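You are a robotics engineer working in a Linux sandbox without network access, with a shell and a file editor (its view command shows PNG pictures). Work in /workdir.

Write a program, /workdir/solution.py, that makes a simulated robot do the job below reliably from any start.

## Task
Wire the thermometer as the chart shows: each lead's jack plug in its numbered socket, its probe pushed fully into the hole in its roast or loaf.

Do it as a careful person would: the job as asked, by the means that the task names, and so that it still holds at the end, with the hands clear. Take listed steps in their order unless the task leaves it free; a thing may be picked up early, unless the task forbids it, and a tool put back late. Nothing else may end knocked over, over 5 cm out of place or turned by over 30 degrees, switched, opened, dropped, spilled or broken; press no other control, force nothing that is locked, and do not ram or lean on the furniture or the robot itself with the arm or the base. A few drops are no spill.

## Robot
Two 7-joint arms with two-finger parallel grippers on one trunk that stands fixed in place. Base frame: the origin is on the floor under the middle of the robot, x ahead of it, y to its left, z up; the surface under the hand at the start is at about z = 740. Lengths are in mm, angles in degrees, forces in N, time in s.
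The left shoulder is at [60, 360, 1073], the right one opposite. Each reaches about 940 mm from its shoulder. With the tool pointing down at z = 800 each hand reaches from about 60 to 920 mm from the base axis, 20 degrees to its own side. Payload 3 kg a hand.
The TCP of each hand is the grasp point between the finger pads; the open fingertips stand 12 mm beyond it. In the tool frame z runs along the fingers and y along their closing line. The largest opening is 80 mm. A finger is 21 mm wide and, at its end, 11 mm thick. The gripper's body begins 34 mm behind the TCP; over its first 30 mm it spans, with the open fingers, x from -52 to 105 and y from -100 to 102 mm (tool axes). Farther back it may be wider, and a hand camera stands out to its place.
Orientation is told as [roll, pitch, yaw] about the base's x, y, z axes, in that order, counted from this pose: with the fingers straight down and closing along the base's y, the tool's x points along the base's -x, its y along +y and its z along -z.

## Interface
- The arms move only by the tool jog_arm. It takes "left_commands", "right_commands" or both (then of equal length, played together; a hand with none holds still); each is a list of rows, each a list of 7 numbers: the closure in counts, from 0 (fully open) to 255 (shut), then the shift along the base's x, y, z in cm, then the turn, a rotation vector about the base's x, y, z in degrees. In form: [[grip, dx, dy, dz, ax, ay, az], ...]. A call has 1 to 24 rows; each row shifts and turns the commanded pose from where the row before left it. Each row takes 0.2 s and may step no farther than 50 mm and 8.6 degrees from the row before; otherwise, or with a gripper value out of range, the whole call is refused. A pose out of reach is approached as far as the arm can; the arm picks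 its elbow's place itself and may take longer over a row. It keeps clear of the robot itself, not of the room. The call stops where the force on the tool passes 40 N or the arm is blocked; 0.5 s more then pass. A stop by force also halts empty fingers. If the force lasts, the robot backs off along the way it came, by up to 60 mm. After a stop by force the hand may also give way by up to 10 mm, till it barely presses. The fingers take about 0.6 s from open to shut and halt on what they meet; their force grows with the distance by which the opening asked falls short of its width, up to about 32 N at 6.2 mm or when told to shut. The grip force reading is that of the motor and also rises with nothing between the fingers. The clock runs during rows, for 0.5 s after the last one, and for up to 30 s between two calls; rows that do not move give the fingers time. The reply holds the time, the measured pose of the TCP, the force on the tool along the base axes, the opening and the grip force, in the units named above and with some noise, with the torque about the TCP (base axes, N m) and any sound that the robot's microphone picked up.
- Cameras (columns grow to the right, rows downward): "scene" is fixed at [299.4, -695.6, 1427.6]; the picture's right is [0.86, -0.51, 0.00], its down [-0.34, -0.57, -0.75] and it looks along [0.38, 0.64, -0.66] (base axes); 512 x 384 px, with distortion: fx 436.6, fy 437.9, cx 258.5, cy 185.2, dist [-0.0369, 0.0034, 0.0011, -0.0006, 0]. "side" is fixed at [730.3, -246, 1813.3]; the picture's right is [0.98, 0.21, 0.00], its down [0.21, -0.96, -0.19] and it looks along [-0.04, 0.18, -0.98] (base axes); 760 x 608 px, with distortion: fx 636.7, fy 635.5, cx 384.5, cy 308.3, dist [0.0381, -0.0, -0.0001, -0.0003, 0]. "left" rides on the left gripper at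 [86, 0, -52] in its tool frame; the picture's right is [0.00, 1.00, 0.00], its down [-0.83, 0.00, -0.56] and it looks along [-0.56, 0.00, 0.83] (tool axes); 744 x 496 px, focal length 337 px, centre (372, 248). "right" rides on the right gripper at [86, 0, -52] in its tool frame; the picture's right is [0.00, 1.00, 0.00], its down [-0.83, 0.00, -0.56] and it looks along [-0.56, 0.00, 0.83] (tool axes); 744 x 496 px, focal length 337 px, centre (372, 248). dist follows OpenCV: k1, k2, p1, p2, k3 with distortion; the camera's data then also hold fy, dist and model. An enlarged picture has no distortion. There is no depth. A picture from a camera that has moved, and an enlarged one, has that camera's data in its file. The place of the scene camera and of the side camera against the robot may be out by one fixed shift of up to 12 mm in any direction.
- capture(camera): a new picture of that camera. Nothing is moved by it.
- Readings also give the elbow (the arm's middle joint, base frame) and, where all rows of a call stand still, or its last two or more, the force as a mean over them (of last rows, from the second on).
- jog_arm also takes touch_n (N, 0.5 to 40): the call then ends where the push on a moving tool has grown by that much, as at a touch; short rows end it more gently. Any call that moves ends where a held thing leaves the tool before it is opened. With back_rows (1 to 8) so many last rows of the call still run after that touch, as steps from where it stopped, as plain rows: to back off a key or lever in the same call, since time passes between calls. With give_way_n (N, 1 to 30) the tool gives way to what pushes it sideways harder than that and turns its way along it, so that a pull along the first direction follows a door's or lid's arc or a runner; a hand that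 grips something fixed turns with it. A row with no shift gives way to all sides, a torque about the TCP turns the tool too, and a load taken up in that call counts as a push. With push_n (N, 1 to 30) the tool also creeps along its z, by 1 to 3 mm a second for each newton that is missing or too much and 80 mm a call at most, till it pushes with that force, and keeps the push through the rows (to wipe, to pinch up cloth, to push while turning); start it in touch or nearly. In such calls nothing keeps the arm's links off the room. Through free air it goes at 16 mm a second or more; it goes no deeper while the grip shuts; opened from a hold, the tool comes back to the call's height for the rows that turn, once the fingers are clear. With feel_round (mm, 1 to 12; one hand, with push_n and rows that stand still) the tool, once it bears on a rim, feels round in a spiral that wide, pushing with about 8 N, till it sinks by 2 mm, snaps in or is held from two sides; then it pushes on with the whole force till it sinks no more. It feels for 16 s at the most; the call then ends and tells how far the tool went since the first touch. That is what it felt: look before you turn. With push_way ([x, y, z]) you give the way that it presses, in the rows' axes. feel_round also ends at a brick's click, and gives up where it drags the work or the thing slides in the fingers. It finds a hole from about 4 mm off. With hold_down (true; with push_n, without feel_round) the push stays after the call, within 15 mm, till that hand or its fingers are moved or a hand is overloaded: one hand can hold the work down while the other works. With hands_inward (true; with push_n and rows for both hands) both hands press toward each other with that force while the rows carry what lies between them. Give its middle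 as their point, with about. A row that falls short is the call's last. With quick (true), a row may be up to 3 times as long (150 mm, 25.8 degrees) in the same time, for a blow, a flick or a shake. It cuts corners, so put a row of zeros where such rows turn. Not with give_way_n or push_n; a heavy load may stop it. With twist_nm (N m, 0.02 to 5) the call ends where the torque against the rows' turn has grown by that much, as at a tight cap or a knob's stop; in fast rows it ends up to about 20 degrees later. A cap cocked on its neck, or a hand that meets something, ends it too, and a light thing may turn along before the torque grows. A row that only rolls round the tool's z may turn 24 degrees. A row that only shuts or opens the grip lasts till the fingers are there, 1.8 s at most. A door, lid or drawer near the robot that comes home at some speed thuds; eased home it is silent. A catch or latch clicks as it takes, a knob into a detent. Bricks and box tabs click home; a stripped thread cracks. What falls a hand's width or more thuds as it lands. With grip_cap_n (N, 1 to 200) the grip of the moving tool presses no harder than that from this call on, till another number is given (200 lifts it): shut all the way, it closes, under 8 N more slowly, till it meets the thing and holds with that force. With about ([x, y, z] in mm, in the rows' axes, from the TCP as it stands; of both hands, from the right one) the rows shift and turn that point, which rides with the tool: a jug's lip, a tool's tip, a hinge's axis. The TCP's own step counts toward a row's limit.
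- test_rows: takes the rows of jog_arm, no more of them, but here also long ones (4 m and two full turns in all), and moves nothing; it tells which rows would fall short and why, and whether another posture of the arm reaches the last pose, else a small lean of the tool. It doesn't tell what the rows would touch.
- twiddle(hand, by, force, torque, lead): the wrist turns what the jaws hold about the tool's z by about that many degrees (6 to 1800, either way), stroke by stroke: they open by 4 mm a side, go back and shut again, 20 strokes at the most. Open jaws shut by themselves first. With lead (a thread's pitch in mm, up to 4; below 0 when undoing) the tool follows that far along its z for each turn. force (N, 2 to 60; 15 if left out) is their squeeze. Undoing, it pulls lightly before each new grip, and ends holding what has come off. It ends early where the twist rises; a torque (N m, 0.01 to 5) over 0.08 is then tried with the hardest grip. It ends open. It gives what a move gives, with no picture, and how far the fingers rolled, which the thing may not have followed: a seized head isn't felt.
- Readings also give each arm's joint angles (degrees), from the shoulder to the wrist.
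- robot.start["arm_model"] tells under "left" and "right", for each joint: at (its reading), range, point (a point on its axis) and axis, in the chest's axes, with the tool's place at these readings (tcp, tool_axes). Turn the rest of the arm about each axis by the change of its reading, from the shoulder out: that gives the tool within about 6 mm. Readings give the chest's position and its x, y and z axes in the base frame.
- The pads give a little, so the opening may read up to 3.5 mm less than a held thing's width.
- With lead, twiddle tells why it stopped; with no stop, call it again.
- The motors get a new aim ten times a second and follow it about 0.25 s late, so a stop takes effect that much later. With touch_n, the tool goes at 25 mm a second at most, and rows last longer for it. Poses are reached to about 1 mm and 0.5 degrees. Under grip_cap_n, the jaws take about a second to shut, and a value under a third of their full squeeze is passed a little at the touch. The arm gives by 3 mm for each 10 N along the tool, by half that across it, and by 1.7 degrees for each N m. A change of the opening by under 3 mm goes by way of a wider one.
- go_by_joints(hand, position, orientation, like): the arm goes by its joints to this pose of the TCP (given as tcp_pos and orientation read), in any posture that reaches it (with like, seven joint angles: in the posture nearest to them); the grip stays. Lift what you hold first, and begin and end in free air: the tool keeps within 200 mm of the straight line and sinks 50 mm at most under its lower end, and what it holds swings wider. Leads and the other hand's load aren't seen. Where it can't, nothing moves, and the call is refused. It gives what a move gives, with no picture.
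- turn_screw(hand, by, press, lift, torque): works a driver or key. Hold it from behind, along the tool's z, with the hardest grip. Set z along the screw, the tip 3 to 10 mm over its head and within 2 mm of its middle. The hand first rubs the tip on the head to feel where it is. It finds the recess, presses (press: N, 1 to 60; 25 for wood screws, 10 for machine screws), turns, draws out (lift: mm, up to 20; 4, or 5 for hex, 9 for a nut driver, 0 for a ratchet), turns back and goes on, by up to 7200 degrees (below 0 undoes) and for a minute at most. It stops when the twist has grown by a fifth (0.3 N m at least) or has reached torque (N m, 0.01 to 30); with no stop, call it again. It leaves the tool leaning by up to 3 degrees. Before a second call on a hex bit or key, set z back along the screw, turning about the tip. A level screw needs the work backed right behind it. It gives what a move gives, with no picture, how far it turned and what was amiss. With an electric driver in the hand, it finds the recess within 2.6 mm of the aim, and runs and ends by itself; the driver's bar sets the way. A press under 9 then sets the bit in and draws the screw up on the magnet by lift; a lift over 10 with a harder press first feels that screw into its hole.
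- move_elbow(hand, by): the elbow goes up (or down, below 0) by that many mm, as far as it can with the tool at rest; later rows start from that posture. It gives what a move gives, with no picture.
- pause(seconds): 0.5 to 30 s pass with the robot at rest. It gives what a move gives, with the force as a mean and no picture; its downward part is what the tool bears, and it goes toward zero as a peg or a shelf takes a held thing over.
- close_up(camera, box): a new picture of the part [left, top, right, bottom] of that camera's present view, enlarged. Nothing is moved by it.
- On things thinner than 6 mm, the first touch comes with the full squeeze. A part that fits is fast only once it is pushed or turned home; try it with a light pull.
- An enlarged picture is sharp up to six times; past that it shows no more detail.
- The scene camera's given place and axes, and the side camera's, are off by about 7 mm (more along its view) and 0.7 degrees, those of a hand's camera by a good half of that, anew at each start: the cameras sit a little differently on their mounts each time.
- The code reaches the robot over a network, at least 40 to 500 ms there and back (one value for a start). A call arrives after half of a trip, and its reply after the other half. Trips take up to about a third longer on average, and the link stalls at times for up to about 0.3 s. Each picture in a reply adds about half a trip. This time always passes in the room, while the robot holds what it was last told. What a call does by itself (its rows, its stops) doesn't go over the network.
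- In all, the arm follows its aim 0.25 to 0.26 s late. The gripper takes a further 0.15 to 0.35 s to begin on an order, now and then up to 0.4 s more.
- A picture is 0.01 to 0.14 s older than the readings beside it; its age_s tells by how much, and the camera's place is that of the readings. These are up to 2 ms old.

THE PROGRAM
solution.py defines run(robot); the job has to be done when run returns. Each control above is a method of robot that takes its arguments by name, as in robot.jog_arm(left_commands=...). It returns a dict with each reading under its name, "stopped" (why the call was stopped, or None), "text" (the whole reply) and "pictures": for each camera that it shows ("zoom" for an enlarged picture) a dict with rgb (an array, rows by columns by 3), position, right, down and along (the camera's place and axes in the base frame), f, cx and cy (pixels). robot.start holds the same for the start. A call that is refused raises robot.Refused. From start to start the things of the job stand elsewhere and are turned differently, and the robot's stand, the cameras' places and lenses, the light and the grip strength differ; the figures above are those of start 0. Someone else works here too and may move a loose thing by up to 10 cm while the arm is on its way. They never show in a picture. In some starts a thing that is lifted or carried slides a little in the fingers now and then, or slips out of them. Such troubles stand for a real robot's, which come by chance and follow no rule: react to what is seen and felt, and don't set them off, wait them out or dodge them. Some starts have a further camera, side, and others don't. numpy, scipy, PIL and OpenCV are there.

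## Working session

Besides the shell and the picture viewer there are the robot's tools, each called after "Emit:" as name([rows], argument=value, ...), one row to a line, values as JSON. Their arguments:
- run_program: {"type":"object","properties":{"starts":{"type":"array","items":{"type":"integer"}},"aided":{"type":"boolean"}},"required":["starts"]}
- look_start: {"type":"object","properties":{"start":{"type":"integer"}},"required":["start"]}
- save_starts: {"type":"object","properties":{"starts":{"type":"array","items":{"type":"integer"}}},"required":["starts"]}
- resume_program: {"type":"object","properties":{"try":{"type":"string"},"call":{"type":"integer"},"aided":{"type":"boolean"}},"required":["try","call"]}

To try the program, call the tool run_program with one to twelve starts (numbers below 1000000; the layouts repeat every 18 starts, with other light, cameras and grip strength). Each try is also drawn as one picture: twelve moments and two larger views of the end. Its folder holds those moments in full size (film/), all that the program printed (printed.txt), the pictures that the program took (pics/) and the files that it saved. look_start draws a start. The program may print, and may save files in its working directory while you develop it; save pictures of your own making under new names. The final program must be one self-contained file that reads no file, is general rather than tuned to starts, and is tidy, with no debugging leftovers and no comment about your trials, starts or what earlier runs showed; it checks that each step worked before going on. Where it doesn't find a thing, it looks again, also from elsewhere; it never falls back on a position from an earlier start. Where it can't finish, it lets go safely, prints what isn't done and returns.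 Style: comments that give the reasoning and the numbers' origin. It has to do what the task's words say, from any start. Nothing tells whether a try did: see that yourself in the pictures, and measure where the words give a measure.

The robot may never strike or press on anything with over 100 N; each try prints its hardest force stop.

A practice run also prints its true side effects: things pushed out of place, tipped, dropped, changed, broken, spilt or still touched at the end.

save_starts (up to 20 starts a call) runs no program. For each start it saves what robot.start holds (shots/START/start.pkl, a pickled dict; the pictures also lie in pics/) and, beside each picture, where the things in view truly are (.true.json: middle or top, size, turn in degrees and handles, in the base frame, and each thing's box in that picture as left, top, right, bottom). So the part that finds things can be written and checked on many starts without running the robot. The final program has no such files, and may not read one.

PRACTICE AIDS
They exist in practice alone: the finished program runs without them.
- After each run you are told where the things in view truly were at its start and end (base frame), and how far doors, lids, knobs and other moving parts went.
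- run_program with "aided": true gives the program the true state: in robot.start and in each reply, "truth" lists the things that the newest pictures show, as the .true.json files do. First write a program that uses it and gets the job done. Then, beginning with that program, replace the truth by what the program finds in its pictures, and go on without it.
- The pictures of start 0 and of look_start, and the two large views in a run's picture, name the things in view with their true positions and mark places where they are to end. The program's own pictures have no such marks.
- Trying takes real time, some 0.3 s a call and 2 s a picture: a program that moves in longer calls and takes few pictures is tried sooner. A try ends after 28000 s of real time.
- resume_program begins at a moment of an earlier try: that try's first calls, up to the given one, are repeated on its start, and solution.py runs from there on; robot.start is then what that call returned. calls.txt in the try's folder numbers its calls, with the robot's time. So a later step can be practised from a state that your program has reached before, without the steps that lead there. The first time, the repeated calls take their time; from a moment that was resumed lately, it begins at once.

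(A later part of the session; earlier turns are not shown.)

View /workdir/view/a.png

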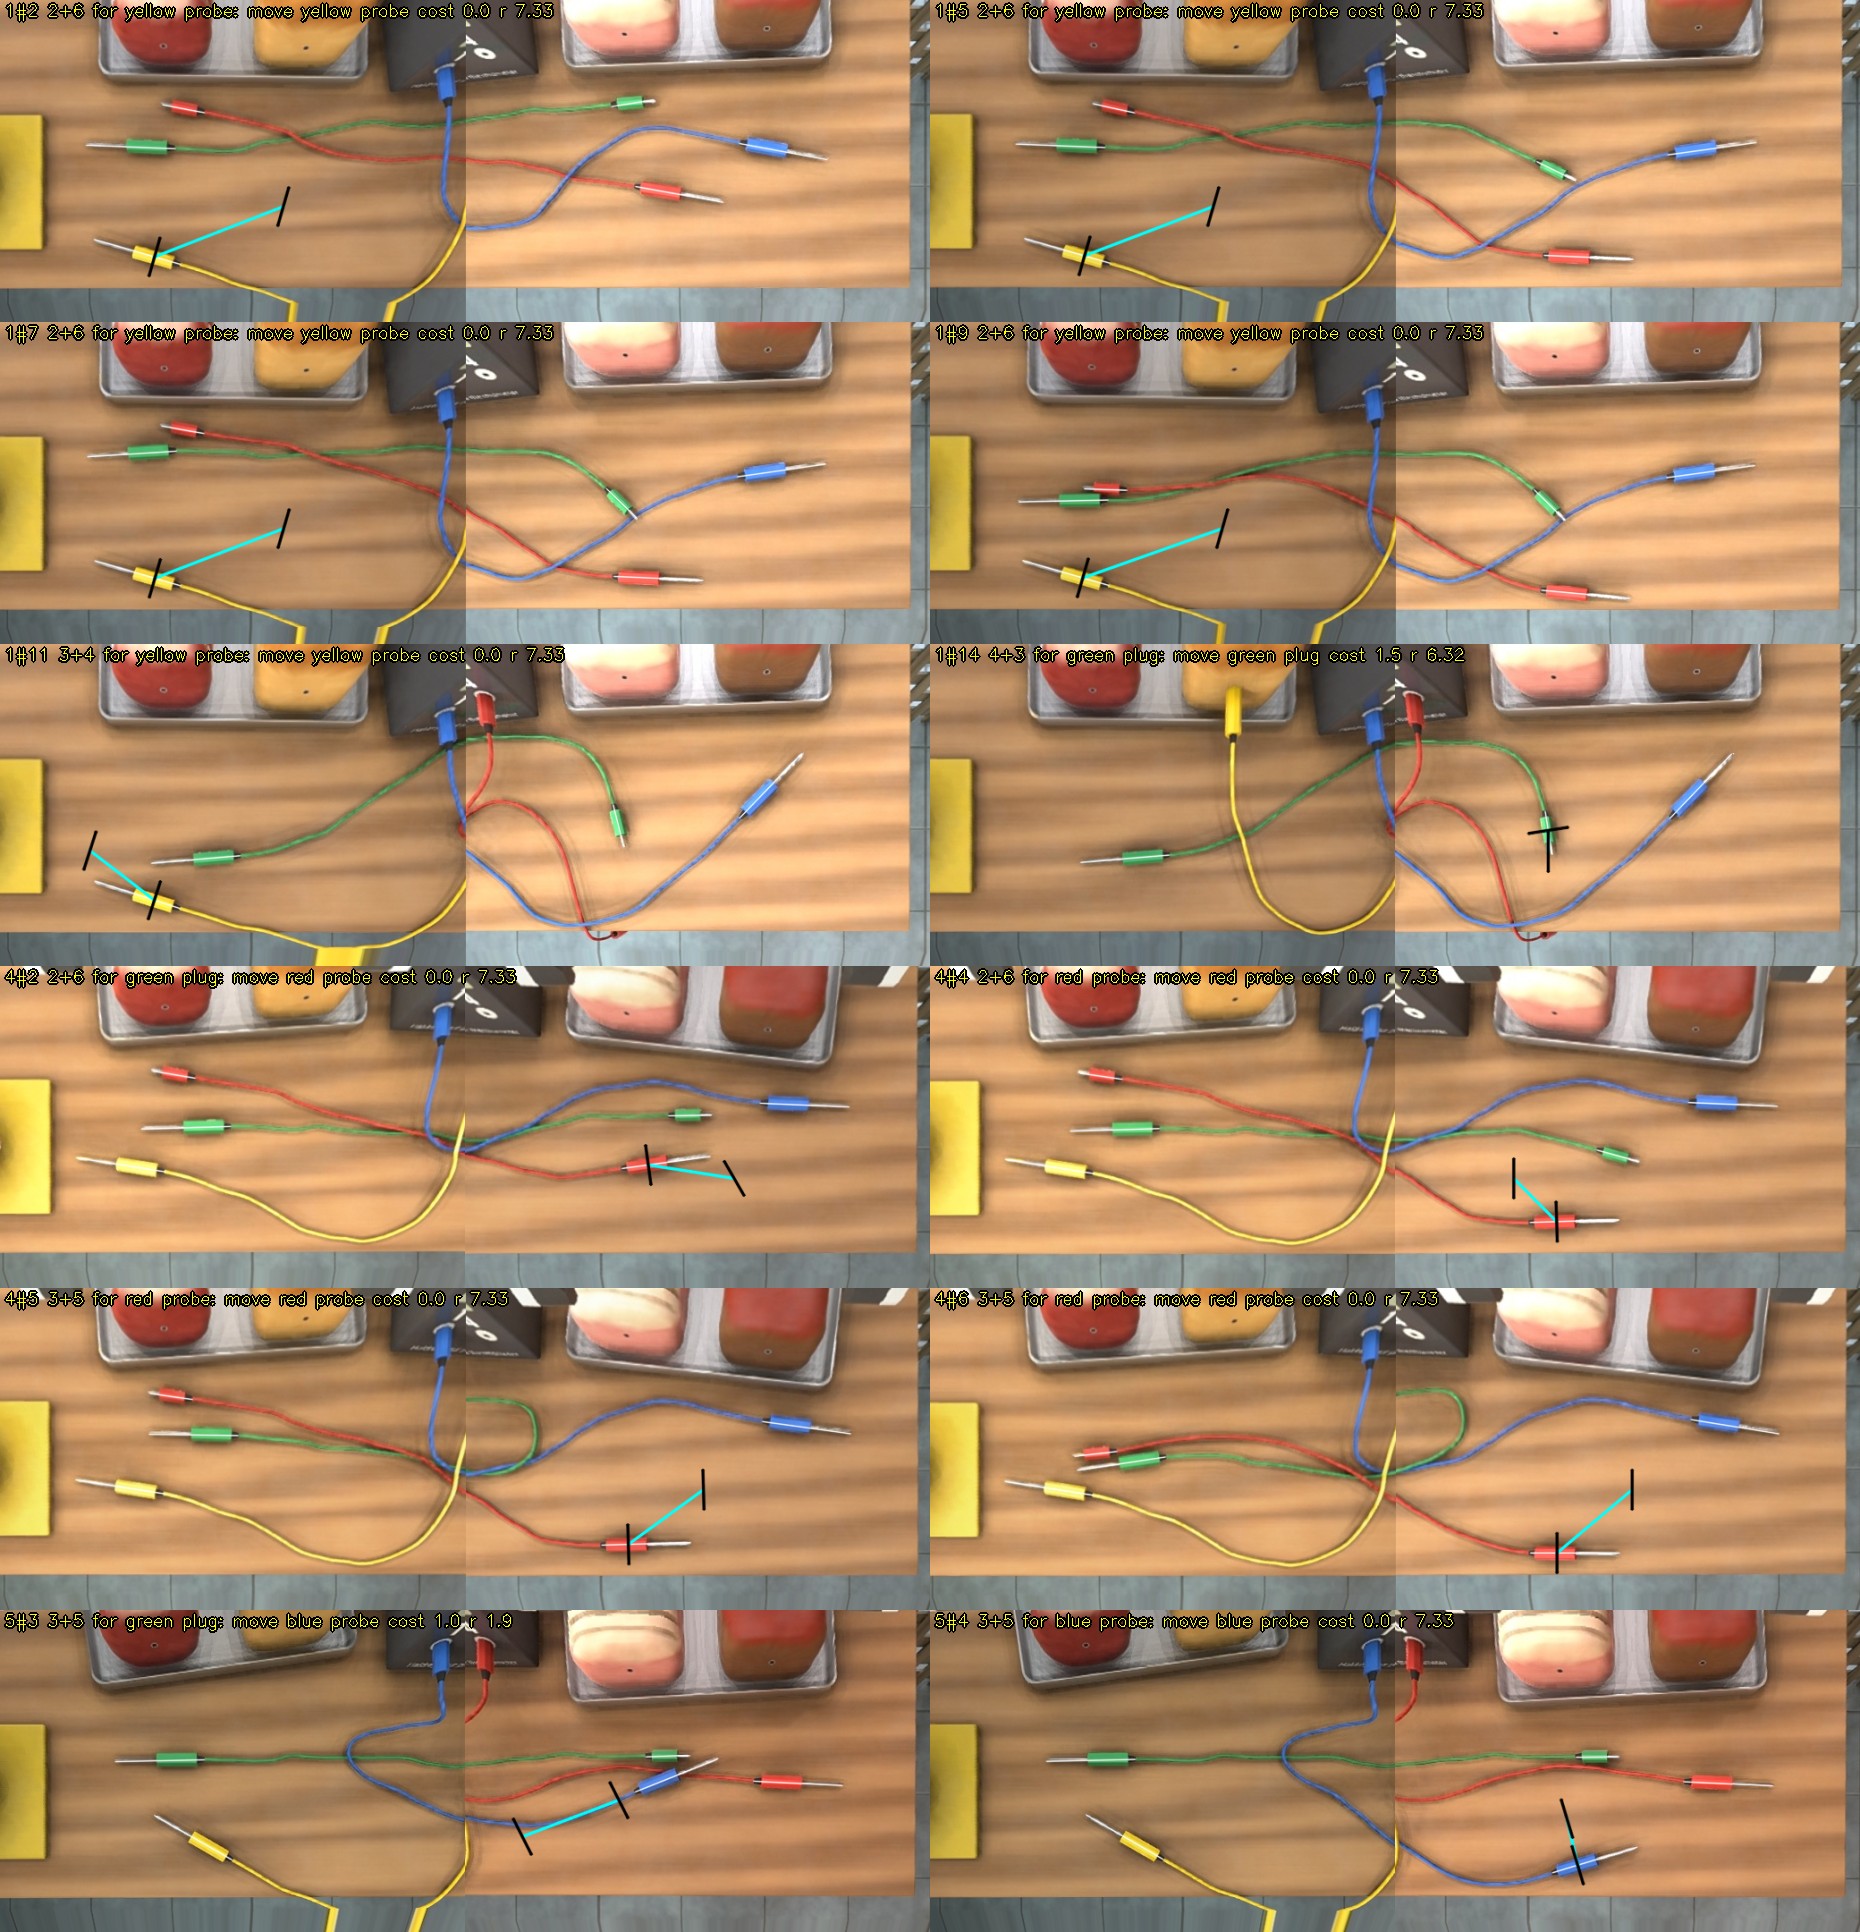

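```bash
cd /workdir && ls && wc -l dev/src/* && cat dev/build.sh && cat dev/src/a_geom* dev/src/b_calib*
```

```text
__pycache__
dev
pics
runs
shots
solution.py
start0
view
  157 dev/src/a_geom.py
   56 dev/src/b_calib.py
  221 dev/src/c_fix.py
  317 dev/src/d_ends.py
  113 dev/src/e_robot.py
  393 dev/src/f_skills.py
  114 dev/src/g_layout.py
  332 dev/src/h_job.py
 1703 total
#!/bin/sh
cd /workdir; cat dev/src/*.py > solution.py; [ "$1" = final ] || cat dev/dbg.py >> solution.py; python3 -m py_compile solution.py && wc -l solution.py
"""Wire a four-probe thermometer as its chart shows.

For every lead the jack plug goes into its numbered socket, then the probe into the hole of
its roast.  All is seen with the two hand cameras.  Lengths are in mm, angles in degrees,
forces in N; positions are in the base frame unless a name or comment says otherwise.
"""
import itertools

import cv2
import numpy as np
from scipy.optimize import least_squares, linear_sum_assignment
from scipy.spatial import KDTree
from scipy.spatial.transform import Rotation

TABLE = 740.0                                   # height of the table top, as given
UP = np.array([0.0, 0.0, 1.0])
HANDS = ("left", "right")
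SIDE = {"left": 1, "right": -1}

# The hand camera in the tool frame, as given; the columns are right, down and along.
CAMERA_AT = np.array([86.0, 0.0, -52.0])
CAMERA_AXES = np.array([[0, 1, 0], [-0.8272, 0, -0.5619], [-0.5619, 0, 0.8272]]).T
PICTURE, FOCAL = np.array([744.0, 496.0]), 337.0
FINGERS_DOWN = np.diag([-1.0, 1.0, -1.0])       # the tool's axes at orientation [0, 0, 0]


class Trouble(Exception):
    """A step did not work; the caller looks again and tries anew."""


class NotThere(Trouble):
    """An end is not where it was seen from afar."""


class Awkward(Trouble):
    """An end can't be taken the way it lies."""


# ------------------------------------------------------------------------------ geometry

def unit(v):
    return v / np.linalg.norm(v, axis=-1, keepdims=True)


def turn(vector):
    """Rotation matrix of a rotation vector in degrees."""
    return Rotation.from_rotvec(np.array(vector, float), degrees=True).as_matrix()


def turn_between(a, b):
    """Rotation vector (degrees, base axes) that takes orientation a to b."""
    return Rotation.from_matrix(b @ a.T).as_rotvec(degrees=True)


def frame(yaw, nose_up=0.0, roll=0.0):
    """Axes of a thing whose x points along `yaw` and rises by `nose_up`."""
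    return Rotation.from_euler("xyz", [roll, -nose_up, yaw], degrees=True).as_matrix()


def heading(v):
    return np.degrees(np.arctan2(v[1], v[0]))


def wrap(angle):
    return (angle + 180) % 360 - 180


def grid(*values):
    return np.array(list(itertools.product(*values)), float)


def sample(image, uv):
    """Bilinear values of an image at an array of pixel positions."""
    flat = uv.reshape(-1, 2).astype(np.float32)
    count = len(flat)
    flat = np.resize(flat, (-(-count // 256), 256, 2))      # remap wants a 2-D grid
    values = cv2.remap(image, flat, None, cv2.INTER_LINEAR, borderMode=cv2.BORDER_REPLICATE)
    return values.reshape((-1,) + image.shape[2:])[:count].reshape(uv.shape[:-1] + image.shape[2:])


def blur(image, sigma):
    return cv2.GaussianBlur(image.astype(np.float32), (0, 0), sigma)


class View:
    """A hand camera's picture with the pose of the camera and of its tool.

    `mount` is the camera's error on its mount: a shift in the tool frame and a turn."""

    def __init__(self, picture, mount):
        self.rgb = np.ascontiguousarray(picture["rgb"])
        self.f = float(picture["f"])
        self.centre = np.array([picture["cx"], picture["cy"]]) - 0.5    # as a pixel index
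        given = np.column_stack([picture[k] for k in ("right", "down", "along")])
        self.tool = Rotation.from_matrix(given @ CAMERA_AXES.T).as_matrix()
        self.tcp = np.array(picture["position"]) - self.tool @ CAMERA_AT
        self.eye = self.tcp + self.tool @ (CAMERA_AT + mount[:3])
        self.axes = self.tool @ CAMERA_AXES @ turn(mount[3:])

    def project(self, points):
        local = (points - self.eye) @ self.axes
        return self.centre + self.f * local[..., :2] / np.maximum(local[..., 2:], 1.0)

    def ray(self, uv):
        flat = (np.asarray(uv, float) - self.centre) / self.f
        return unit(np.concatenate([flat, np.ones_like(flat[..., :1])], -1) @ self.axes.T)

    def meet(self, uv, point, normal):
        """Where the rays through `uv` meet a plane."""
        ray = self.ray(uv)
        return self.eye + ray * (((point - self.eye) @ normal) / (ray @ normal))[..., None]

    def scale(self, point):
        """Pixels to the mm at a point."""
        return self.f / ((point - self.eye) @ self.axes[:, 2])

    def shows(self, uv, margin=0):
        size = np.array(self.rgb.shape[1::-1])
        return ((uv >= margin) & (uv <= size - 1 - margin)).all(-1)


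def fit_edges(outline, strength, start, spread, reaches):
    """Fit a model's outline to edges in a picture.

    outline(x) gives a function from parameters to the pixels of the outline's points as
    chosen at x, their outward normals in the picture, and a label for each.
    strength(uv, labels) rates the gaps between neighbouring samples along those normals
    as edges.  Each round searches a shorter way (`reaches`, pixels).  `spread` is the
    prior's standard deviation about zero.  Returns the parameters and the share of
    the outline that ended on an edge."""
    x = np.array(start, float)
    for reach in reaches:
        pixels, normals, labels = outline(x)
        if len(normals) < 12:
            return x, 0.0
        steps = np.arange(-int(reach) - 1, int(reach) + 2.0)
        base = pixels(x)
        edge = strength(base[:, None] + steps[None, :, None] * normals[:, None], labels)
        gaps = steps[1:] - 0.5
        best = 1 + (edge * np.exp(-0.5 * (gaps / reach) ** 2))[:, 1:-1].argmax(1)
        before, peak, after = (edge[np.arange(len(edge)), best + k] for k in (-1, 0, 1))
        vertex = 0.5 * (before - after) / np.minimum(before - 2 * peak + after, -1e-6)
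        found = base + (gaps[best] + np.clip(vertex, -0.5, 0.5))[:, None] * normals
        weight = np.clip(peak, 0, 1)
        noise = max(0.7, reach / 5)

        def misses(p):
            return ((pixels(p) - found) * normals).sum(1)

        def residuals(p):
            # A Cauchy loss on the edges alone: clutter must not outvote the prior.
            miss = misses(p) / noise
            robust = np.sign(miss) * np.sqrt(np.log1p(miss ** 2) * weight)
            return np.concatenate([robust, p / spread])

        x = least_squares(residuals, x, x_scale=spread, max_nfev=12).x
    return x, float(np.mean((np.abs(misses(x)) < 1.5 * noise + 0.5) & (peak > 0.4)))


# ------------------------------------------------------------------- the hand's own shape

# Where a finger's dark pad meets its white link, measured in the hand cameras' pictures:
# two lines in the tool frame, with y counted outward from the pad's face.
PAD_SEAMS = np.array([[[8.0, 9.4, -4.0], [8.0, 9.27, 10.0]],
                      [[-7.0, 7.89, -5.0], [7.0, 7.89, -5.0]]])
# A finger as two convex pieces, the tip and the link that flares out to the hand.
FINGER = [np.array([[x, y, z] for x in (-8.6, 8.6) for y, z in piece]) for piece in (
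    [(0, -5.3), (0, 11), (13.6, 11), (14.6, -5.3)],
    [(7.4, -4.6), (15.5, -4.6), (34, -34), (21, -34)])]


def fill_hull(mask, uv):
    cv2.fillConvexPoly(mask, cv2.convexHull(np.clip(uv, -9999, 9999).round().astype(np.int32)), 1)


def finger_mask(view, opening):
    """The pixels that the hand's own fingers cover."""
    mask = np.zeros(view.rgb.shape[:2], np.uint8)
    for piece, side in itertools.product(FINGER, (1, -1)):
        points = (piece + [0, opening / 2, 0]) * [1, side, 1]
        fill_hull(mask, view.project(view.tcp + points @ view.tool.T))
    return mask


def calibrate(picture, opening):
    """The camera's error on its mount, from where the pad seams lie in its picture."""
    grey = blur(np.log(picture["rgb"].mean(2) + 20), 0.8)
    along = np.linspace(0, 1, 14)[:, None]
    seam = np.concatenate([a + (b - a) * along for a, b in PAD_SEAMS]) + [0, opening / 2, 0]
    points = np.concatenate([seam, seam * [1, -1, 1]])
    outward = np.sign(points * [0, 1, 0])
    centre = np.array([picture["cx"], picture["cy"]]) - 0.5

    def pixels(shift, tilt, points=points):
        local = (points - CAMERA_AT - shift) @ (CAMERA_AXES @ turn(tilt))
        return centre + picture["f"] * local[..., :2] / local[..., 2:]

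    # The mount is out by about 2.5 mm across the view and 5 mm along it: first try every
    # shift up to four or five times that.
    across, ahead = np.arange(-10, 10.1, 0.7), np.arange(-25, 25.1, 1.4)
    shifts = np.array(list(itertools.product(across, across, ahead)))[:, None] @ CAMERA_AXES.T
    light, dark = (sample(grey, pixels(shifts, np.zeros(3), (points + s * outward)[::2]))
                   for s in (0.8, -0.8))
    shift = shifts[np.clip(light - dark, -1, 1).sum(1).argmax(), 0]

    def outline(x):
        lines = pixels(x[:3], x[3:]).reshape(4, -1, 2)
        normals = np.repeat(unit(lines[:, -1] - lines[:, 0])[:, ::-1] * [1, -1], len(along), 0)
        normals *= np.sign(normals[:, :1]) * outward[:, 1:2]
        return lambda p: pixels(p[:3], p[3:]), normals, None

    return fit_edges(outline, lambda uv, _: np.diff(sample(grey, uv)) / 0.08,
                     np.r_[shift, 0, 0, 0], np.array([5, 5, 5, 0.2, 0.2, 0.2]), (5, 3, 2))
```

```bash
cd /workdir && cat dev/src/c_fix* dev/src/d_ends*
```

```text
# ------------------------------------------------------------------------------- colours

COLOURS = ("blue", "yellow", "green", "red")

# (log red/green, log blue/green) of each food's cut face, and of its icon on the chart.
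# Such ratios hardly change with the brightness; the colour cast shifts them by under 0.1.
FOOD_FACES = {"pork roast": (0.48, -0.16), "meat loaf": (0.41, -0.39),
              "bread loaf": (0.28, -0.56), "beef roast": (0.89, -0.19)}
FOOD_ICONS = {"pork roast": (0.35, -0.09), "meat loaf": (0.38, -0.39),
              "bread loaf": (0.24, -0.56), "beef roast": (0.85, -0.1)}


def ratios(rgb):
    log = np.log(np.asarray(rgb, np.float32) + 10)      # the offset tames noise in the dark
    return log[..., 0] - log[..., 1], log[..., 2] - log[..., 1]


def tint(rgb, colour):
    """How surely each pixel has a lead's colour, 0 to 1.

    In the two ratios the wood lies near (0.3, -0.3), blue at (-0.4, 0.5), yellow at
    (0.1, -0.9), green at (-0.65, -0.45) and red at (0.95, -0.1); each ramp lies between
    the colour and both wood and grey."""
    a, b = ratios(rgb)
    if colour == "blue":
        ramp = (np.minimum(b, 0.6 * (b - a)) - 0.13) / 0.15
    elif colour == "yellow":
        ramp = (-b - np.maximum(1.3 * a, -3 * a) - 0.2) / 0.2
    elif colour == "green":
        ramp = (np.minimum(-a, 0.1 - b) - 0.08) / 0.18
    else:
        ramp = (np.minimum(a + 0.9 * b, a - 0.1) - 0.2) / 0.22
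    return np.clip(ramp, 0, 1)


def name_foods(colours, prototypes):
    """Give each of up to four colours its own food; also the worst mismatch."""
    cost = np.linalg.norm(np.column_stack(ratios(colours))[:, None] - list(prototypes.values()), axis=2)
    rows, columns = linear_sum_assignment(cost ** 2)
    return [list(prototypes)[c] for c in columns], cost[rows, columns].max()


# ----------------------------------------------------------------------------- the chart

def read_chart(view):
    """[(colour, food)] for sockets 1 to 4, or None.

    The chart's rows are numbered from the top.  Each draws a lead on white paper as two
    blocks of its colour joined by a thin line, with the food's icon beyond the second."""
    # The camera's "down" is the room's up, so the picture is turned round to be upright.
    rgb = np.ascontiguousarray(view.rgb[::-1, ::-1])
    paper = (np.hypot(*ratios(rgb)) < 0.33).astype(np.float32)
    drawings = []
    for colour in COLOURS:
        mask = cv2.morphologyEx((tint(rgb, colour) > 0.6).astype(np.uint8), cv2.MORPH_OPEN, np.ones((7, 3)))
        _, _, boxes, middles = cv2.connectedComponentsWithStats(mask)
        blocks = [(middle, box[2]) for box, middle in zip(boxes[1:], middles[1:])
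                  if box[4] > 0.6 * box[2] * box[3]
                  and sample(paper, middle + [[0, 0.5 * box[3] + 3], [0, -0.5 * box[3] - 3]]).min() > 0.5]
        drawings.append([(a, b - a) for (a, width), (b, other) in itertools.permutations(blocks, 2)
                         if 0.5 < width / other < 2 and 2.5 * width < b[0] - a[0] < 9 * width
                         and abs(b[1] - a[1]) < 0.25 * (b[0] - a[0])][:12])

    def disorder(rows):
        """The four drawings are alike and evenly stacked."""
        starts, spans = np.array(sorted(rows, key=lambda row: row[0][1])).transpose(1, 0, 2)
        return (np.ptp(spans, axis=0) + np.ptp(np.diff(starts, axis=0), axis=0)).sum() / spans[0, 0]

    rows = min(itertools.product(*drawings), key=disorder, default=None)
    if rows is None or disorder(rows) > 0.6:
        return None
    # The icon's lower half has the colour of the food's inside; its middle lies about
    # half the blocks' spacing beyond the second block.
    patch = np.array(list(itertools.product(np.linspace(1.35, 1.7, 41), (0.04, 0.07, 0.1))))
    icons = [np.percentile(sample(rgb, start + patch @ [span, [-span[1], span[0]]]), 20, axis=0)
             for start, span in rows]       # the darker pixels: white strings cross one icon
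    foods, mismatch = name_foods(icons, FOOD_ICONS)
    if mismatch > 0.45:
        return None
    return [(COLOURS[k], foods[k]) for k in np.argsort([start[1] for start, _ in rows])]


# --------------------------------------------------------------------- sockets and holes

SOCKET_HEIGHT, HOLE_HEIGHT = TABLE + 47, TABLE + 44.5   # both measured by triangulation
THERMOMETER_TOP, FOOD_TOP = TABLE + 128, TABLE + 105    # likewise; no food is taller
SOCKET_OFFSETS = np.array([57.0, 19.0, -19.0, -57.0])   # sockets 1 to 4, to the left
RING_RADIUS = 8.2                                       # the light ring round a socket
HOLE_RADIUS = 2.3                                       # the dark of a food's hole
HOLE_SPACING = 140.0                                    # between the two foods of a tin


class Target:
    """A socket or a hole: its mouth and the heading into it."""

    def __init__(self, at, yaw):
        self.at, self.yaw = np.array(at, float), float(yaw)

    @property
    def axes(self):
        return frame(self.yaw)


def circle(left, radius, light_inside):
    """Marks along a circle on an upright face.  A mark is a point of an edge (ahead, left,
    up from the target) and the way from the edge's dark side to its light one."""
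    angles = np.linspace(0, 2 * np.pi, 60, endpoint=False)
    spokes = np.column_stack([0 * angles, np.cos(angles), np.sin(angles)])
    return np.stack([radius * spokes + [0, left, 0], -spokes if light_inside else spokes], 1)


def rings(offsets):
    return np.concatenate([circle(left, RING_RADIUS, True) for left in offsets])


HOLE = circle(0, HOLE_RADIUS, False)
DISPLAY = np.array([[(0, y, z), (0, 0, way)] for y in np.linspace(-68, 68, 24) for z, way in ((34.6, 1), (71.3, -1))]
                   + [[(0, 73.3 * side, z), (0, -side, 0)] for z in np.linspace(39, 67, 12) for side in (1, -1)])


def fit_marks(view, target, marks, spread, reach, hidden=None):
    """Refine a target from the edges on its upright face.

    `spread`: how far it may be out (ahead, left, up, heading); `reach`: mm to search.
    Returns the target, the share of the marks in sight that lie on edges, and their number."""
    grey = blur(np.log(view.rgb.max(2) + 20.0), 0.8)

    def moved(x):
        return Target(target.at + target.axes @ x[:3], target.yaw + x[3])

    def pixels(x, across=0.0, keep=slice(None)):
        there = moved(x)
        return view.project(there.at + (marks[keep, 0] + across * marks[keep, 1]) @ there.axes.T)

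    def in_sight(*uvs):
        return np.all([view.shows(uv, 3) & (hidden is None or sample(hidden, uv) == 0) for uv in uvs], 0)

    # Slide the marks over the picture first: the edge fit only finds its way from near by.
    steps = np.arange(-reach, reach + 0.1, 0.5)
    slides = np.array(list(itertools.product([0], steps, steps)))
    shifts = (view.project(target.at + slides @ target.axes.T) - view.project(target.at))[:, None]
    score = -0.05 * np.linalg.norm(slides, axis=1)
    for band in (0.6, 1.3):
        dark, light = (pixels(np.zeros(4), across) + shifts for across in (-band, band))
        score += (np.clip(sample(grey, light) - sample(grey, dark), -0.5, 0.5) * in_sight(dark, light)).sum(1)

    def outline(x):
        keep = in_sight(pixels(x, -0.5), pixels(x, 0.5))
        return lambda p: pixels(p, 0, keep), unit(pixels(x, 0.5, keep) - pixels(x, 0, keep)), None

    reaches = [max(2, k * view.scale(target.at)) for k in (1.2, 0.7, 0.4)]
    x, quality = fit_edges(outline, lambda uv, _: np.diff(sample(grey, uv)) / 0.08,
                           np.r_[slides[score.argmax()], 0], np.array(spread, float), reaches)
    return moved(x), quality, quality * len(outline(x)[1])


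def find_thermometer(view, free):
    """The middle of the row of sockets, or None; `free` are the offsets of the empty ones.

    The face's pattern (light rings under a light display, on a dark case) is tried at every
    place and heading within the arms' reach; the best is refined on its edges."""
    ring = [(y + dy, dz) for y in free for dy, dz in ((5, 0), (-5, 0), (0, 5), (0, -5))]
    light = ring + [(y, z) for y in (-69, -22, 22, 69) for z in (40, 66)]
    dark = [(y, z) for y in (-76, -38, 0, 38, 76) for z in (10, 29)] + [(y, -15) for y in free]
    dark += [(y, z) for y in (-79, 79) for z in (40, 60)] + [(y, 76) for y in (-50, 0, 50)]
    pattern = np.array([(0, y, z) for y, z in light + dark], float)
    hidden = finger_mask(view, 80)
    grey = blur(np.log(view.rgb.min(2) + 20.0), 1.0)
    grey[hidden > 0] = np.median(grey)
    places = grid(np.arange(620, 900, 4), view.eye[1] + np.arange(-320, 320, 3), [SOCKET_HEIGHT])
    best, found = 0.35, None        # the rings are over twice as bright as the case
    for yaw in range(-30, 31, 5):
        values = sample(grey, view.project(places[:, None] + pattern @ frame(yaw).T))
        lights, darks = np.split(values, [len(light)], axis=1)
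        # The darkest light points against the lightest dark ones, allowing a few hidden.
        score = np.percentile(lights, 20, axis=1) - np.percentile(darks, 80, axis=1)
        score += 0.3 * (lights.mean(1) - darks.mean(1))
        if score.max() > best:
            best, found = score.max(), Target(places[score.argmax()], yaw)
    if found is None:
        return None
    for _ in range(2):
        found, quality, _ = fit_marks(view, found, np.concatenate([rings(free), DISPLAY]), (8, 8, 1.5, 8), 3, hidden)
    return found if quality > 0.5 else None


def find_holes(view):
    """[(place, colour of the face)] of the dark spots on evenly coloured food."""
    grey = np.log(view.rgb.max(2) + 10.0)
    size = HOLE_RADIUS * view.f / np.hypot(230, view.eye[2] - HOLE_HEIGHT)
    spots = blur(grey, 1.6 * size) - blur(grey, 0.6 * size)
    peaks = np.argwhere((spots > 0.1) & (spots == cv2.dilate(spots, np.ones((9, 9)))))[:, ::-1]
    spokes, holes = HOLE[::4, 1], []
    for uv in peaks:
        at = view.meet(uv, UP * HOLE_HEIGHT, UP)
        if not view.eye[0] + 100 < at[0] < 920:
            continue
        around = sample(view.rgb, view.project(at + np.concatenate([6 * spokes, 10 * spokes])))
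        colour = np.median(around, 0)
        level = np.log(around.max(1) + 10.0)
        if np.ptp(level) < 0.4 and level.min() - grey[uv[1], uv[0]] > 0.25 and ratios(colour)[0] > 0.12:
            hole, quality, _ = fit_marks(view, Target(at, 0), HOLE, (9, 9, 0.05, 0.1), 1)
            if quality > 0.6:
                holes.append((hole.at, colour))
    return holes


def pair_holes(holes):
    """The two holes of one tin as [(target, colour)], or None.  Both foods stand with
    their cut faces in one plane, so the line between the holes gives the heading."""
    def misfit(pair):
        across = pair[0][0] - pair[1][0]
        return abs(np.linalg.norm(across) - HOLE_SPACING) + 1000 * (across[1] < 0.7 * HOLE_SPACING)

    pair = min(itertools.permutations(holes, 2), key=misfit, default=None)
    if pair is None or misfit(pair) > 15:
        return None
    yaw = heading(pair[0][0] - pair[1][0]) - 90
    return [(Target(at, yaw), colour) for at, colour in pair]


# ------------------------------------------------------------------- the ends of a lead

class Shape:
    """A lead's end: an eight-sided coloured body with a metal point ahead and a black boot
    behind.  The sizes were measured in the pictures."""

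    def __init__(self, name, body, radius, point):
        self.name, self.body, self.radius, self.point = name, body, radius, point

        def sections(sides, *radii):
            angles = np.arange(sides) * 2 * np.pi / sides
            return np.array([(x, r * np.cos(a), r * np.sin(a)) for x, r in radii for a in angles])

        # Corners about the body's middle, x toward the point.
        self.corners = sections(8, (-body / 2, radius), (body / 2, radius))
        self.boot = sections(16, (-body / 2, 3.97), (-body / 2 - 8, 2.6))
        self.lying = TABLE + radius - 0.3       # height of the axis on the table


PLUG = Shape("plug", body=28, radius=6.32, point=14)
PROBE = Shape("probe", body=44, radius=7.33, point=48)
CABLE_RADIUS = 1.9
LEAD_REACH = 430        # between the bodies' middles, with slack left in the 490 mm of cable


class End:
    """A plug or a probe at a pose: `at` is the middle of its body."""

    def __init__(self, colour, shape, at, axes):
        self.colour, self.shape, self.at, self.axes = colour, shape, np.array(at, float), axes

    def __str__(self):
        return f"{self.colour} {self.shape.name}"

    @property
    def key(self):
        return self.colour, self.shape

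    @property
    def way(self):
        return self.axes[:, 0]

    @property
    def yaw(self):
        return heading(self.way)

    @property
    def nose_up(self):
        return np.degrees(np.arcsin(self.way[2]))

    @property
    def tip(self):
        return self.at + self.way * (self.shape.body / 2 + self.shape.point)

    def place(self, local):
        return self.at + local @ self.axes.T

    def distance(self, points):
        """From its outline to points, seen from above; zero on or under it."""
        half = self.shape.body / 2
        ahead, left, _ = np.moveaxis((points - self.at) @ frame(self.yaw), -1, 0)
        return np.min([np.hypot(np.clip(ahead, rear, front) - ahead, np.maximum(np.abs(left) - radius, 0))
                       for rear, front, radius in ((-half, half, self.shape.radius), (-half - 8, 0, 3.5),
                                                   (0, half + self.shape.point, 2))], 0)

    def spine(self):
        """Points along its axis, from the boot to the point."""
        half = self.shape.body / 2
        return self.place(grid(np.arange(-half - 8, half + self.shape.point + 1, 4), [0], [0]))

    def posed(self, at, axes):
        return End(self.colour, self.shape, at, axes)

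    def out_of(self, origin, axes):
        """A pose told in a frame (the tool's), now told in the base frame."""
        return self.posed(origin + axes @ self.at, axes @ self.axes)

    def into(self, origin, axes):
        return self.posed((self.at - origin) @ axes, axes.T @ self.axes)


def blackness(rgb):
    return np.clip((115 - rgb.max(2).astype(np.float32)) / 50, 0, 1)


def fit_end(view, end, spread, reach, hidden):
    """Fit the outlines of an end's body and boot to a picture.

    `spread`: how far `end` may be out (ahead, left, up in mm; heading, nose up in degrees);
    `reach`: mm to search across the line of sight.  Returns the end and the fit's quality."""
    scale = view.scale(end.at)
    coloured = blur(tint(view.rgb, end.colour), 0.7)
    black = blur(blackness(view.rgb), 0.7) * (1 - coloured)
    layers = np.dstack([coloured, black])
    shades = blur(np.log(view.rgb + 20.0), 0.7)
    level = frame(end.yaw)

    def moved(x):
        rotation = turn(UP * x[3]) @ turn(-level[:, 1] * x[4])
        return end.posed(end.at + level @ x[:3], rotation @ end.axes @ turn([x[5], 0, 0]))

    def silhouette(x):
        """Points of both outlines in the end's own frame, with normals and the part's number."""
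        there, parts = moved(x), []
        for label, corners in enumerate((end.shape.corners, end.shape.boot)):
            uv = view.project(there.place(corners)).astype(np.float32)
            hull = cv2.convexHull(uv, returnPoints=False)[:, 0]
            for a, b in zip(hull, np.roll(hull, -1)):
                side = uv[b] - uv[a]
                count = int(np.linalg.norm(side) / scale + 0.5)     # a point to the mm
                for share in (np.arange(count) + 0.5) / max(count, 1):
                    parts.append(np.r_[corners[a] + share * (corners[b] - corners[a]), side[1], -side[0], label])
        parts = np.array(parts)
        points, normals, labels = parts[:, :3], unit(parts[:, 3:5]), parts[:, 5].astype(int)
        uv = view.project(there.place(points))
        # The nearer part covers the other's outline, and the cable covers both.
        boot_nearer = (view.eye - there.place(end.shape.boot[0])) @ there.way < 0
        cable = np.array([(x - end.shape.body / 2, y, z) for x in (-7, -18) for y in (-2, 2) for z in (-2, 2)])
        keep = np.ones(len(uv), bool)
        for cover, covered in ((end.shape.boot, labels == 0), (cable, labels >= 0)) if boot_nearer else (
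                (end.shape.corners, labels == 1), (cable, labels == 1)):
            hull = cv2.convexHull(view.project(there.place(cover)).astype(np.float32))
            keep &= ~covered | [cv2.pointPolygonTest(hull, (float(u), float(v)), False) < 0 for u, v in uv]
        return points[keep], normals[keep], labels[keep]

    def in_sight(uv):
        return view.shows(uv, 2) & (sample(hidden, uv) == 0)

    def pick(values, labels):
        """Each outline point's own layer: colour for the body, black for the boot."""
        return np.where(labels == 0, values[..., 0], values[..., 1])

    # Slide the outline over the picture first: the edge fit only finds its way from near by.
    points, normals, labels = silhouette(np.zeros(6))
    sight = unit(end.at - view.eye)
    across = unit(np.cross(sight, view.axes[:, 1]))
    steps = np.linspace(-reach, reach, 2 * int(min(reach / 0.5, 30)) + 1)
    slides = np.array(list(itertools.product(steps, steps))) @ [across, np.cross(sight, across)]
    uv = view.project(end.place(points) + slides[:, None])
    inner, outer = (uv + normals * max(1.5, scale) * s for s in (-1, 1))
    fill = pick(sample(layers, inner), labels) * in_sight(inner)
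    spill = pick(sample(layers, outer), labels) * in_sight(outer)
    start = np.r_[slides[((fill - spill) @ np.where(labels == 0, 1, 0.5)).argmax()] @ level, 0, 0, 0]

    def outline(x):
        points, normals, labels = silhouette(x)
        keep = in_sight(view.project(moved(x).place(points)) + normals * 0.4 * scale)
        return lambda p: view.project(moved(p).place(points[keep])), normals[keep], labels[keep]

    def strength(uv, labels):
        """A change of shade counts where the part's colour ends."""
        layer = pick(sample(layers, uv), labels[:, None])
        layer = np.pad(layer, ((0, 0), (2, 2)), mode="edge")
        change = np.linalg.norm(np.diff(sample(shades, uv), axis=1), axis=2)
        return np.clip(layer[:, :-5] - layer[:, 5:], 0, 1) * change / 0.1

    reaches = [max(2.0, k * scale) for k in (2.0, 1.5, 1.0, 0.7, 0.4, 0.4)]
    x, quality = fit_edges(outline, strength, start, np.r_[spread, 20.0], reaches)
    return moved(x), quality


# ------------------------------------------------------------------ room for the hand

class Block:
    """An upright box on the table that the hand must keep off: `ahead` is its range along
    the target's heading, `half` its half width."""

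    def __init__(self, name, target, ahead, half, top):
        self.name, self.axes, self.top = name, target.axes, top
        self.middle = np.r_[target.at[:2], TABLE] + self.axes[:, 0] * np.mean(ahead)
        self.half = np.array([np.ptp(ahead) / 2, half, top - TABLE])

    def distance(self, points):
        """Of the nearest point; below zero where one is inside."""
        out = np.abs((points - self.middle) @ self.axes) - self.half
        return (np.linalg.norm(np.maximum(out, 0), axis=1) + np.minimum(out.max(1), 0)).min()

    def corners(self):
        return self.middle + np.array(list(itertools.product((-1, 1), (-1, 1), (0, 1)))) * self.half @ self.axes.T


def box_points(*ranges):
    return np.array(list(itertools.product(*(np.linspace(a, b, int((b - a) / 11) + 2) for a, b in ranges))))


# The gripper in the tool frame, found by touching the table with it at many tilts: the wide
# body, a narrow housing that stands out opposite the camera, and the camera.
GRIPPER = np.concatenate([box_points((-24, 24), (-102, 102), (-100, -34)),
                          box_points((-52.5, -24), (-20, 20), (-100, -45)),
                          box_points((76, 98), (-25, 25), (-80, -44))])


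def clearance(tcp, tool, opening, blocks):
    """The least distance between the hand at this pose and the blocks."""
    finger = np.concatenate(FINGER + [(FINGER[1] + FINGER[1][::-1]) / 2]) + [0, opening / 2, 0]
    points = tcp + np.concatenate([GRIPPER, finger, finger * [1, -1, 1]]) @ tool.T
    return min(block.distance(points) for block in blocks)


# ------------------------------------------------------------- the table seen from above

class Survey:
    """The table in front of the roasts, from one picture by each hand."""

    def __init__(self, views, blocks, homes):
        """`homes` are the ends that should be seated; `seated` keeps those that are."""
        self.views, self.maps = views, []
        self.seated = [end for end in homes if any(self.shows_seated(view, end) for view in views)]
        for view in views:
            hidden = finger_mask(view, 80)
            for block in blocks:        # the foods have the leads' colours too
                fill_hull(hidden, view.project(block.corners()))
            maps = {colour: tint(view.rgb, colour) * (1 - hidden) for colour in COLOURS}
            for end in self.seated:
                body = np.zeros_like(hidden)
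                fill_hull(body, view.project(end.place(end.shape.corners * [1.5, 1.8, 1.8])))
                maps[end.colour] *= 1 - body
            # The wood's hue varies by 0.15; floor, board and tins differ from it by 0.3 or more.
            hue = blur(np.dstack(ratios(view.rgb)), 1)
            under = grid(np.arange(540, 700, 10), view.eye[1] + np.arange(-150, 150, 10), [TABLE])
            other = np.linalg.norm(hue - np.median(sample(hue, view.project(under)), 0), axis=2) > 0.22
            self.maps.append(dict(maps, hidden=hidden, black=blackness(view.rgb) * (1 - hidden),
                                  covered=(other * (1 - hidden)).astype(np.float32)))
        # The table's front edge: coming from the robot, where the wood begins.
        self.middle = np.mean([view.eye[1] for view in views])
        xs = np.arange(420, 640, 2.0)
        covered = self.at("covered", grid(xs, self.middle + np.arange(-350, 350, 10), [TABLE]))
        self.edge = xs[(covered.reshape(len(xs), -1).mean(1) < 0.5).argmax()]

    @staticmethod
    def shows_seated(view, end):
        """Whether the rear of its body, which is not seen against the food, is about in place."""
        rear = end.place(grid(np.arange(2, 13) - end.shape.body / 2, (-4, 0, 4), [0]))
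        uv = view.project(rear + grid(np.arange(-8, 9, 4), np.arange(-8, 9, 2), [0])[:, None])
        return (sample(tint(view.rgb, end.colour), uv) * view.shows(uv)).mean(1).max() > 0.7

    def nearest(self, points):
        return np.argmin([np.abs(points[..., 1] - view.eye[1]) for view in self.views], 0)

    def at(self, name, points):
        """A map's values (a lead's colour, or "covered": not bare wood) at points."""
        uv = [view.project(points) for view in self.views]
        return np.choose(self.nearest(points), [np.where(view.shows(at), sample(maps[name], at), name == "covered")
                                                for maps, view, at in zip(self.maps, self.views, uv)])

    def foreign(self, colour, points):
        """Whether other leads lie at these points, 0 to 1."""
        return np.max([self.at(other, points) for other in COLOURS if other != colour], 0)

    def trace(self, end):
        """[(point, heading)] every 10 mm along the cable behind an end, as far as it shows."""
        at, yaw = end.place(np.array([-end.shape.body / 2 - 8, 0, 0])), end.yaw + 180
        at[2], found, misses = TABLE + 3, [], 0
        bends = np.arange(-40, 41, 5)
        while misses < 3 and len(found) < 20:       # another cable may cross it
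            ways = np.array([frame(yaw + bend)[:, 0] for bend in bends])
            share = self.at(end.colour, at + ways[:, None] * np.arange(4, 17, 2)[:, None]).mean(1)
            best = (share - 0.003 * np.abs(bends)).argmax()
            at, yaw = at + 10 * ways[best], yaw + bends[best]
            misses = 0 if share[best] > 0.45 else misses + 1
            if not misses:
                found.append((at, yaw))
        return found

    def guesses(self, colour, shape):
        """[(score, end)]: the best places for this end, best first."""
        xs, ys = np.arange(self.edge - 20, 860, 2.0), self.middle + np.arange(-490, 490, 2.0)
        places = np.stack(np.meshgrid(xs, ys, [shape.lying], indexing="ij"), -1)[:, :, 0]
        flat = self.at(colour, places)
        # Wider than a cable (3.8 mm), yet no large patch such as a board, and with wood near it.
        places = places[(cv2.blur(flat, (5, 5)) > 0.55) & (cv2.blur(flat, (19, 19)) < 0.6)
                        & (cv2.blur(self.at("covered", places), (35, 35)) < 0.7)]
        half, r = shape.body / 2, shape.radius
        parts = [grid(np.linspace(2 - half, half - 2, 9), (-0.55 * r, 0, 0.55 * r), [0]),   # the body
                 grid(np.linspace(-half, half, 7), (-r - 3.5, r + 3.5), [0]),               # beside it
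                 grid([half + 3, half + 6, -half - 3], (-4, 4), (-r, r)),                   # past its ends
                 grid([-half - 3, -half - 5, -half - 7], [0], [0]),                         # the boot
                 grid([-half - 13, -half - 18], (-3, -1, 1, 3), [-2])]                      # the cable
        cuts = np.cumsum([len(part) for part in parts])[:-1]
        found = []
        for k, view in enumerate(self.views):
            own = places[self.nearest(places) == k]
            for yaw in range(0, 360 * bool(len(own)), 8):
                uv = view.project(own[:, None] + np.concatenate(parts) @ frame(yaw).T)
                body, beside, past, boot, cable = np.split(sample(self.maps[k][colour], uv), cuts, axis=1)
                boot = (sample(self.maps[k]["black"], uv[:, cuts[2]:cuts[3]]) * (1 - boot)).max(1)
                # Seen aslant, either the top or the bottom rim of an end face lengthens the body.
                past = past.reshape(len(own), -1, 2).min(2).mean(1)
                score = (2 * body.mean(1) - 1 - 0.5 * beside.mean(1) - past
                         + 0.3 * boot + 0.2 * cable.reshape(len(own), 2, -1).max(2).mean(1))
                found += [(score[i], own[i], yaw) for i in np.argsort(-score)[:40] if score[i] > 0.3]
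        best = []
        for score, at, yaw in sorted(found, key=lambda f: -f[0]):
            if len(best) < 3 and all(np.linalg.norm(at - other.at) > 25 for _, other in best):
                best.append((score, End(colour, shape, at, frame(yaw))))
        return best

    def find(self, colour, shapes, doubted):
        """The loose ends of one lead; one that can't be seen is left out.  `doubted` are
        earlier finds that a close look did not bear out."""
        def worth(choice):
            ends = [end for _, end in choice if end]
            clash = len(ends) == 2 and np.linalg.norm(ends[0].at - ends[1].at) < 16
            doubts = sum(end.key == other.key and np.linalg.norm(end.at - other.at) < 15
                         for end in ends for other in doubted)
            return sum(score for score, _ in choice) - 9 * clash - 0.3 * doubts

        # An end in full view scores about 1.4, a half hidden one 1; a raised cable up to 0.6.
        options = [self.guesses(colour, shape) + [(0.7, None)] for shape in shapes]
        ends = []
        for _, end in max(itertools.product(*options), key=worth):
            if end:
                k = self.nearest(end.at)
                ends.append(fit_end(self.views[k], end, (3, 3, 1, 5, 3), 1, self.maps[k]["hidden"])[0])
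        return ends
```

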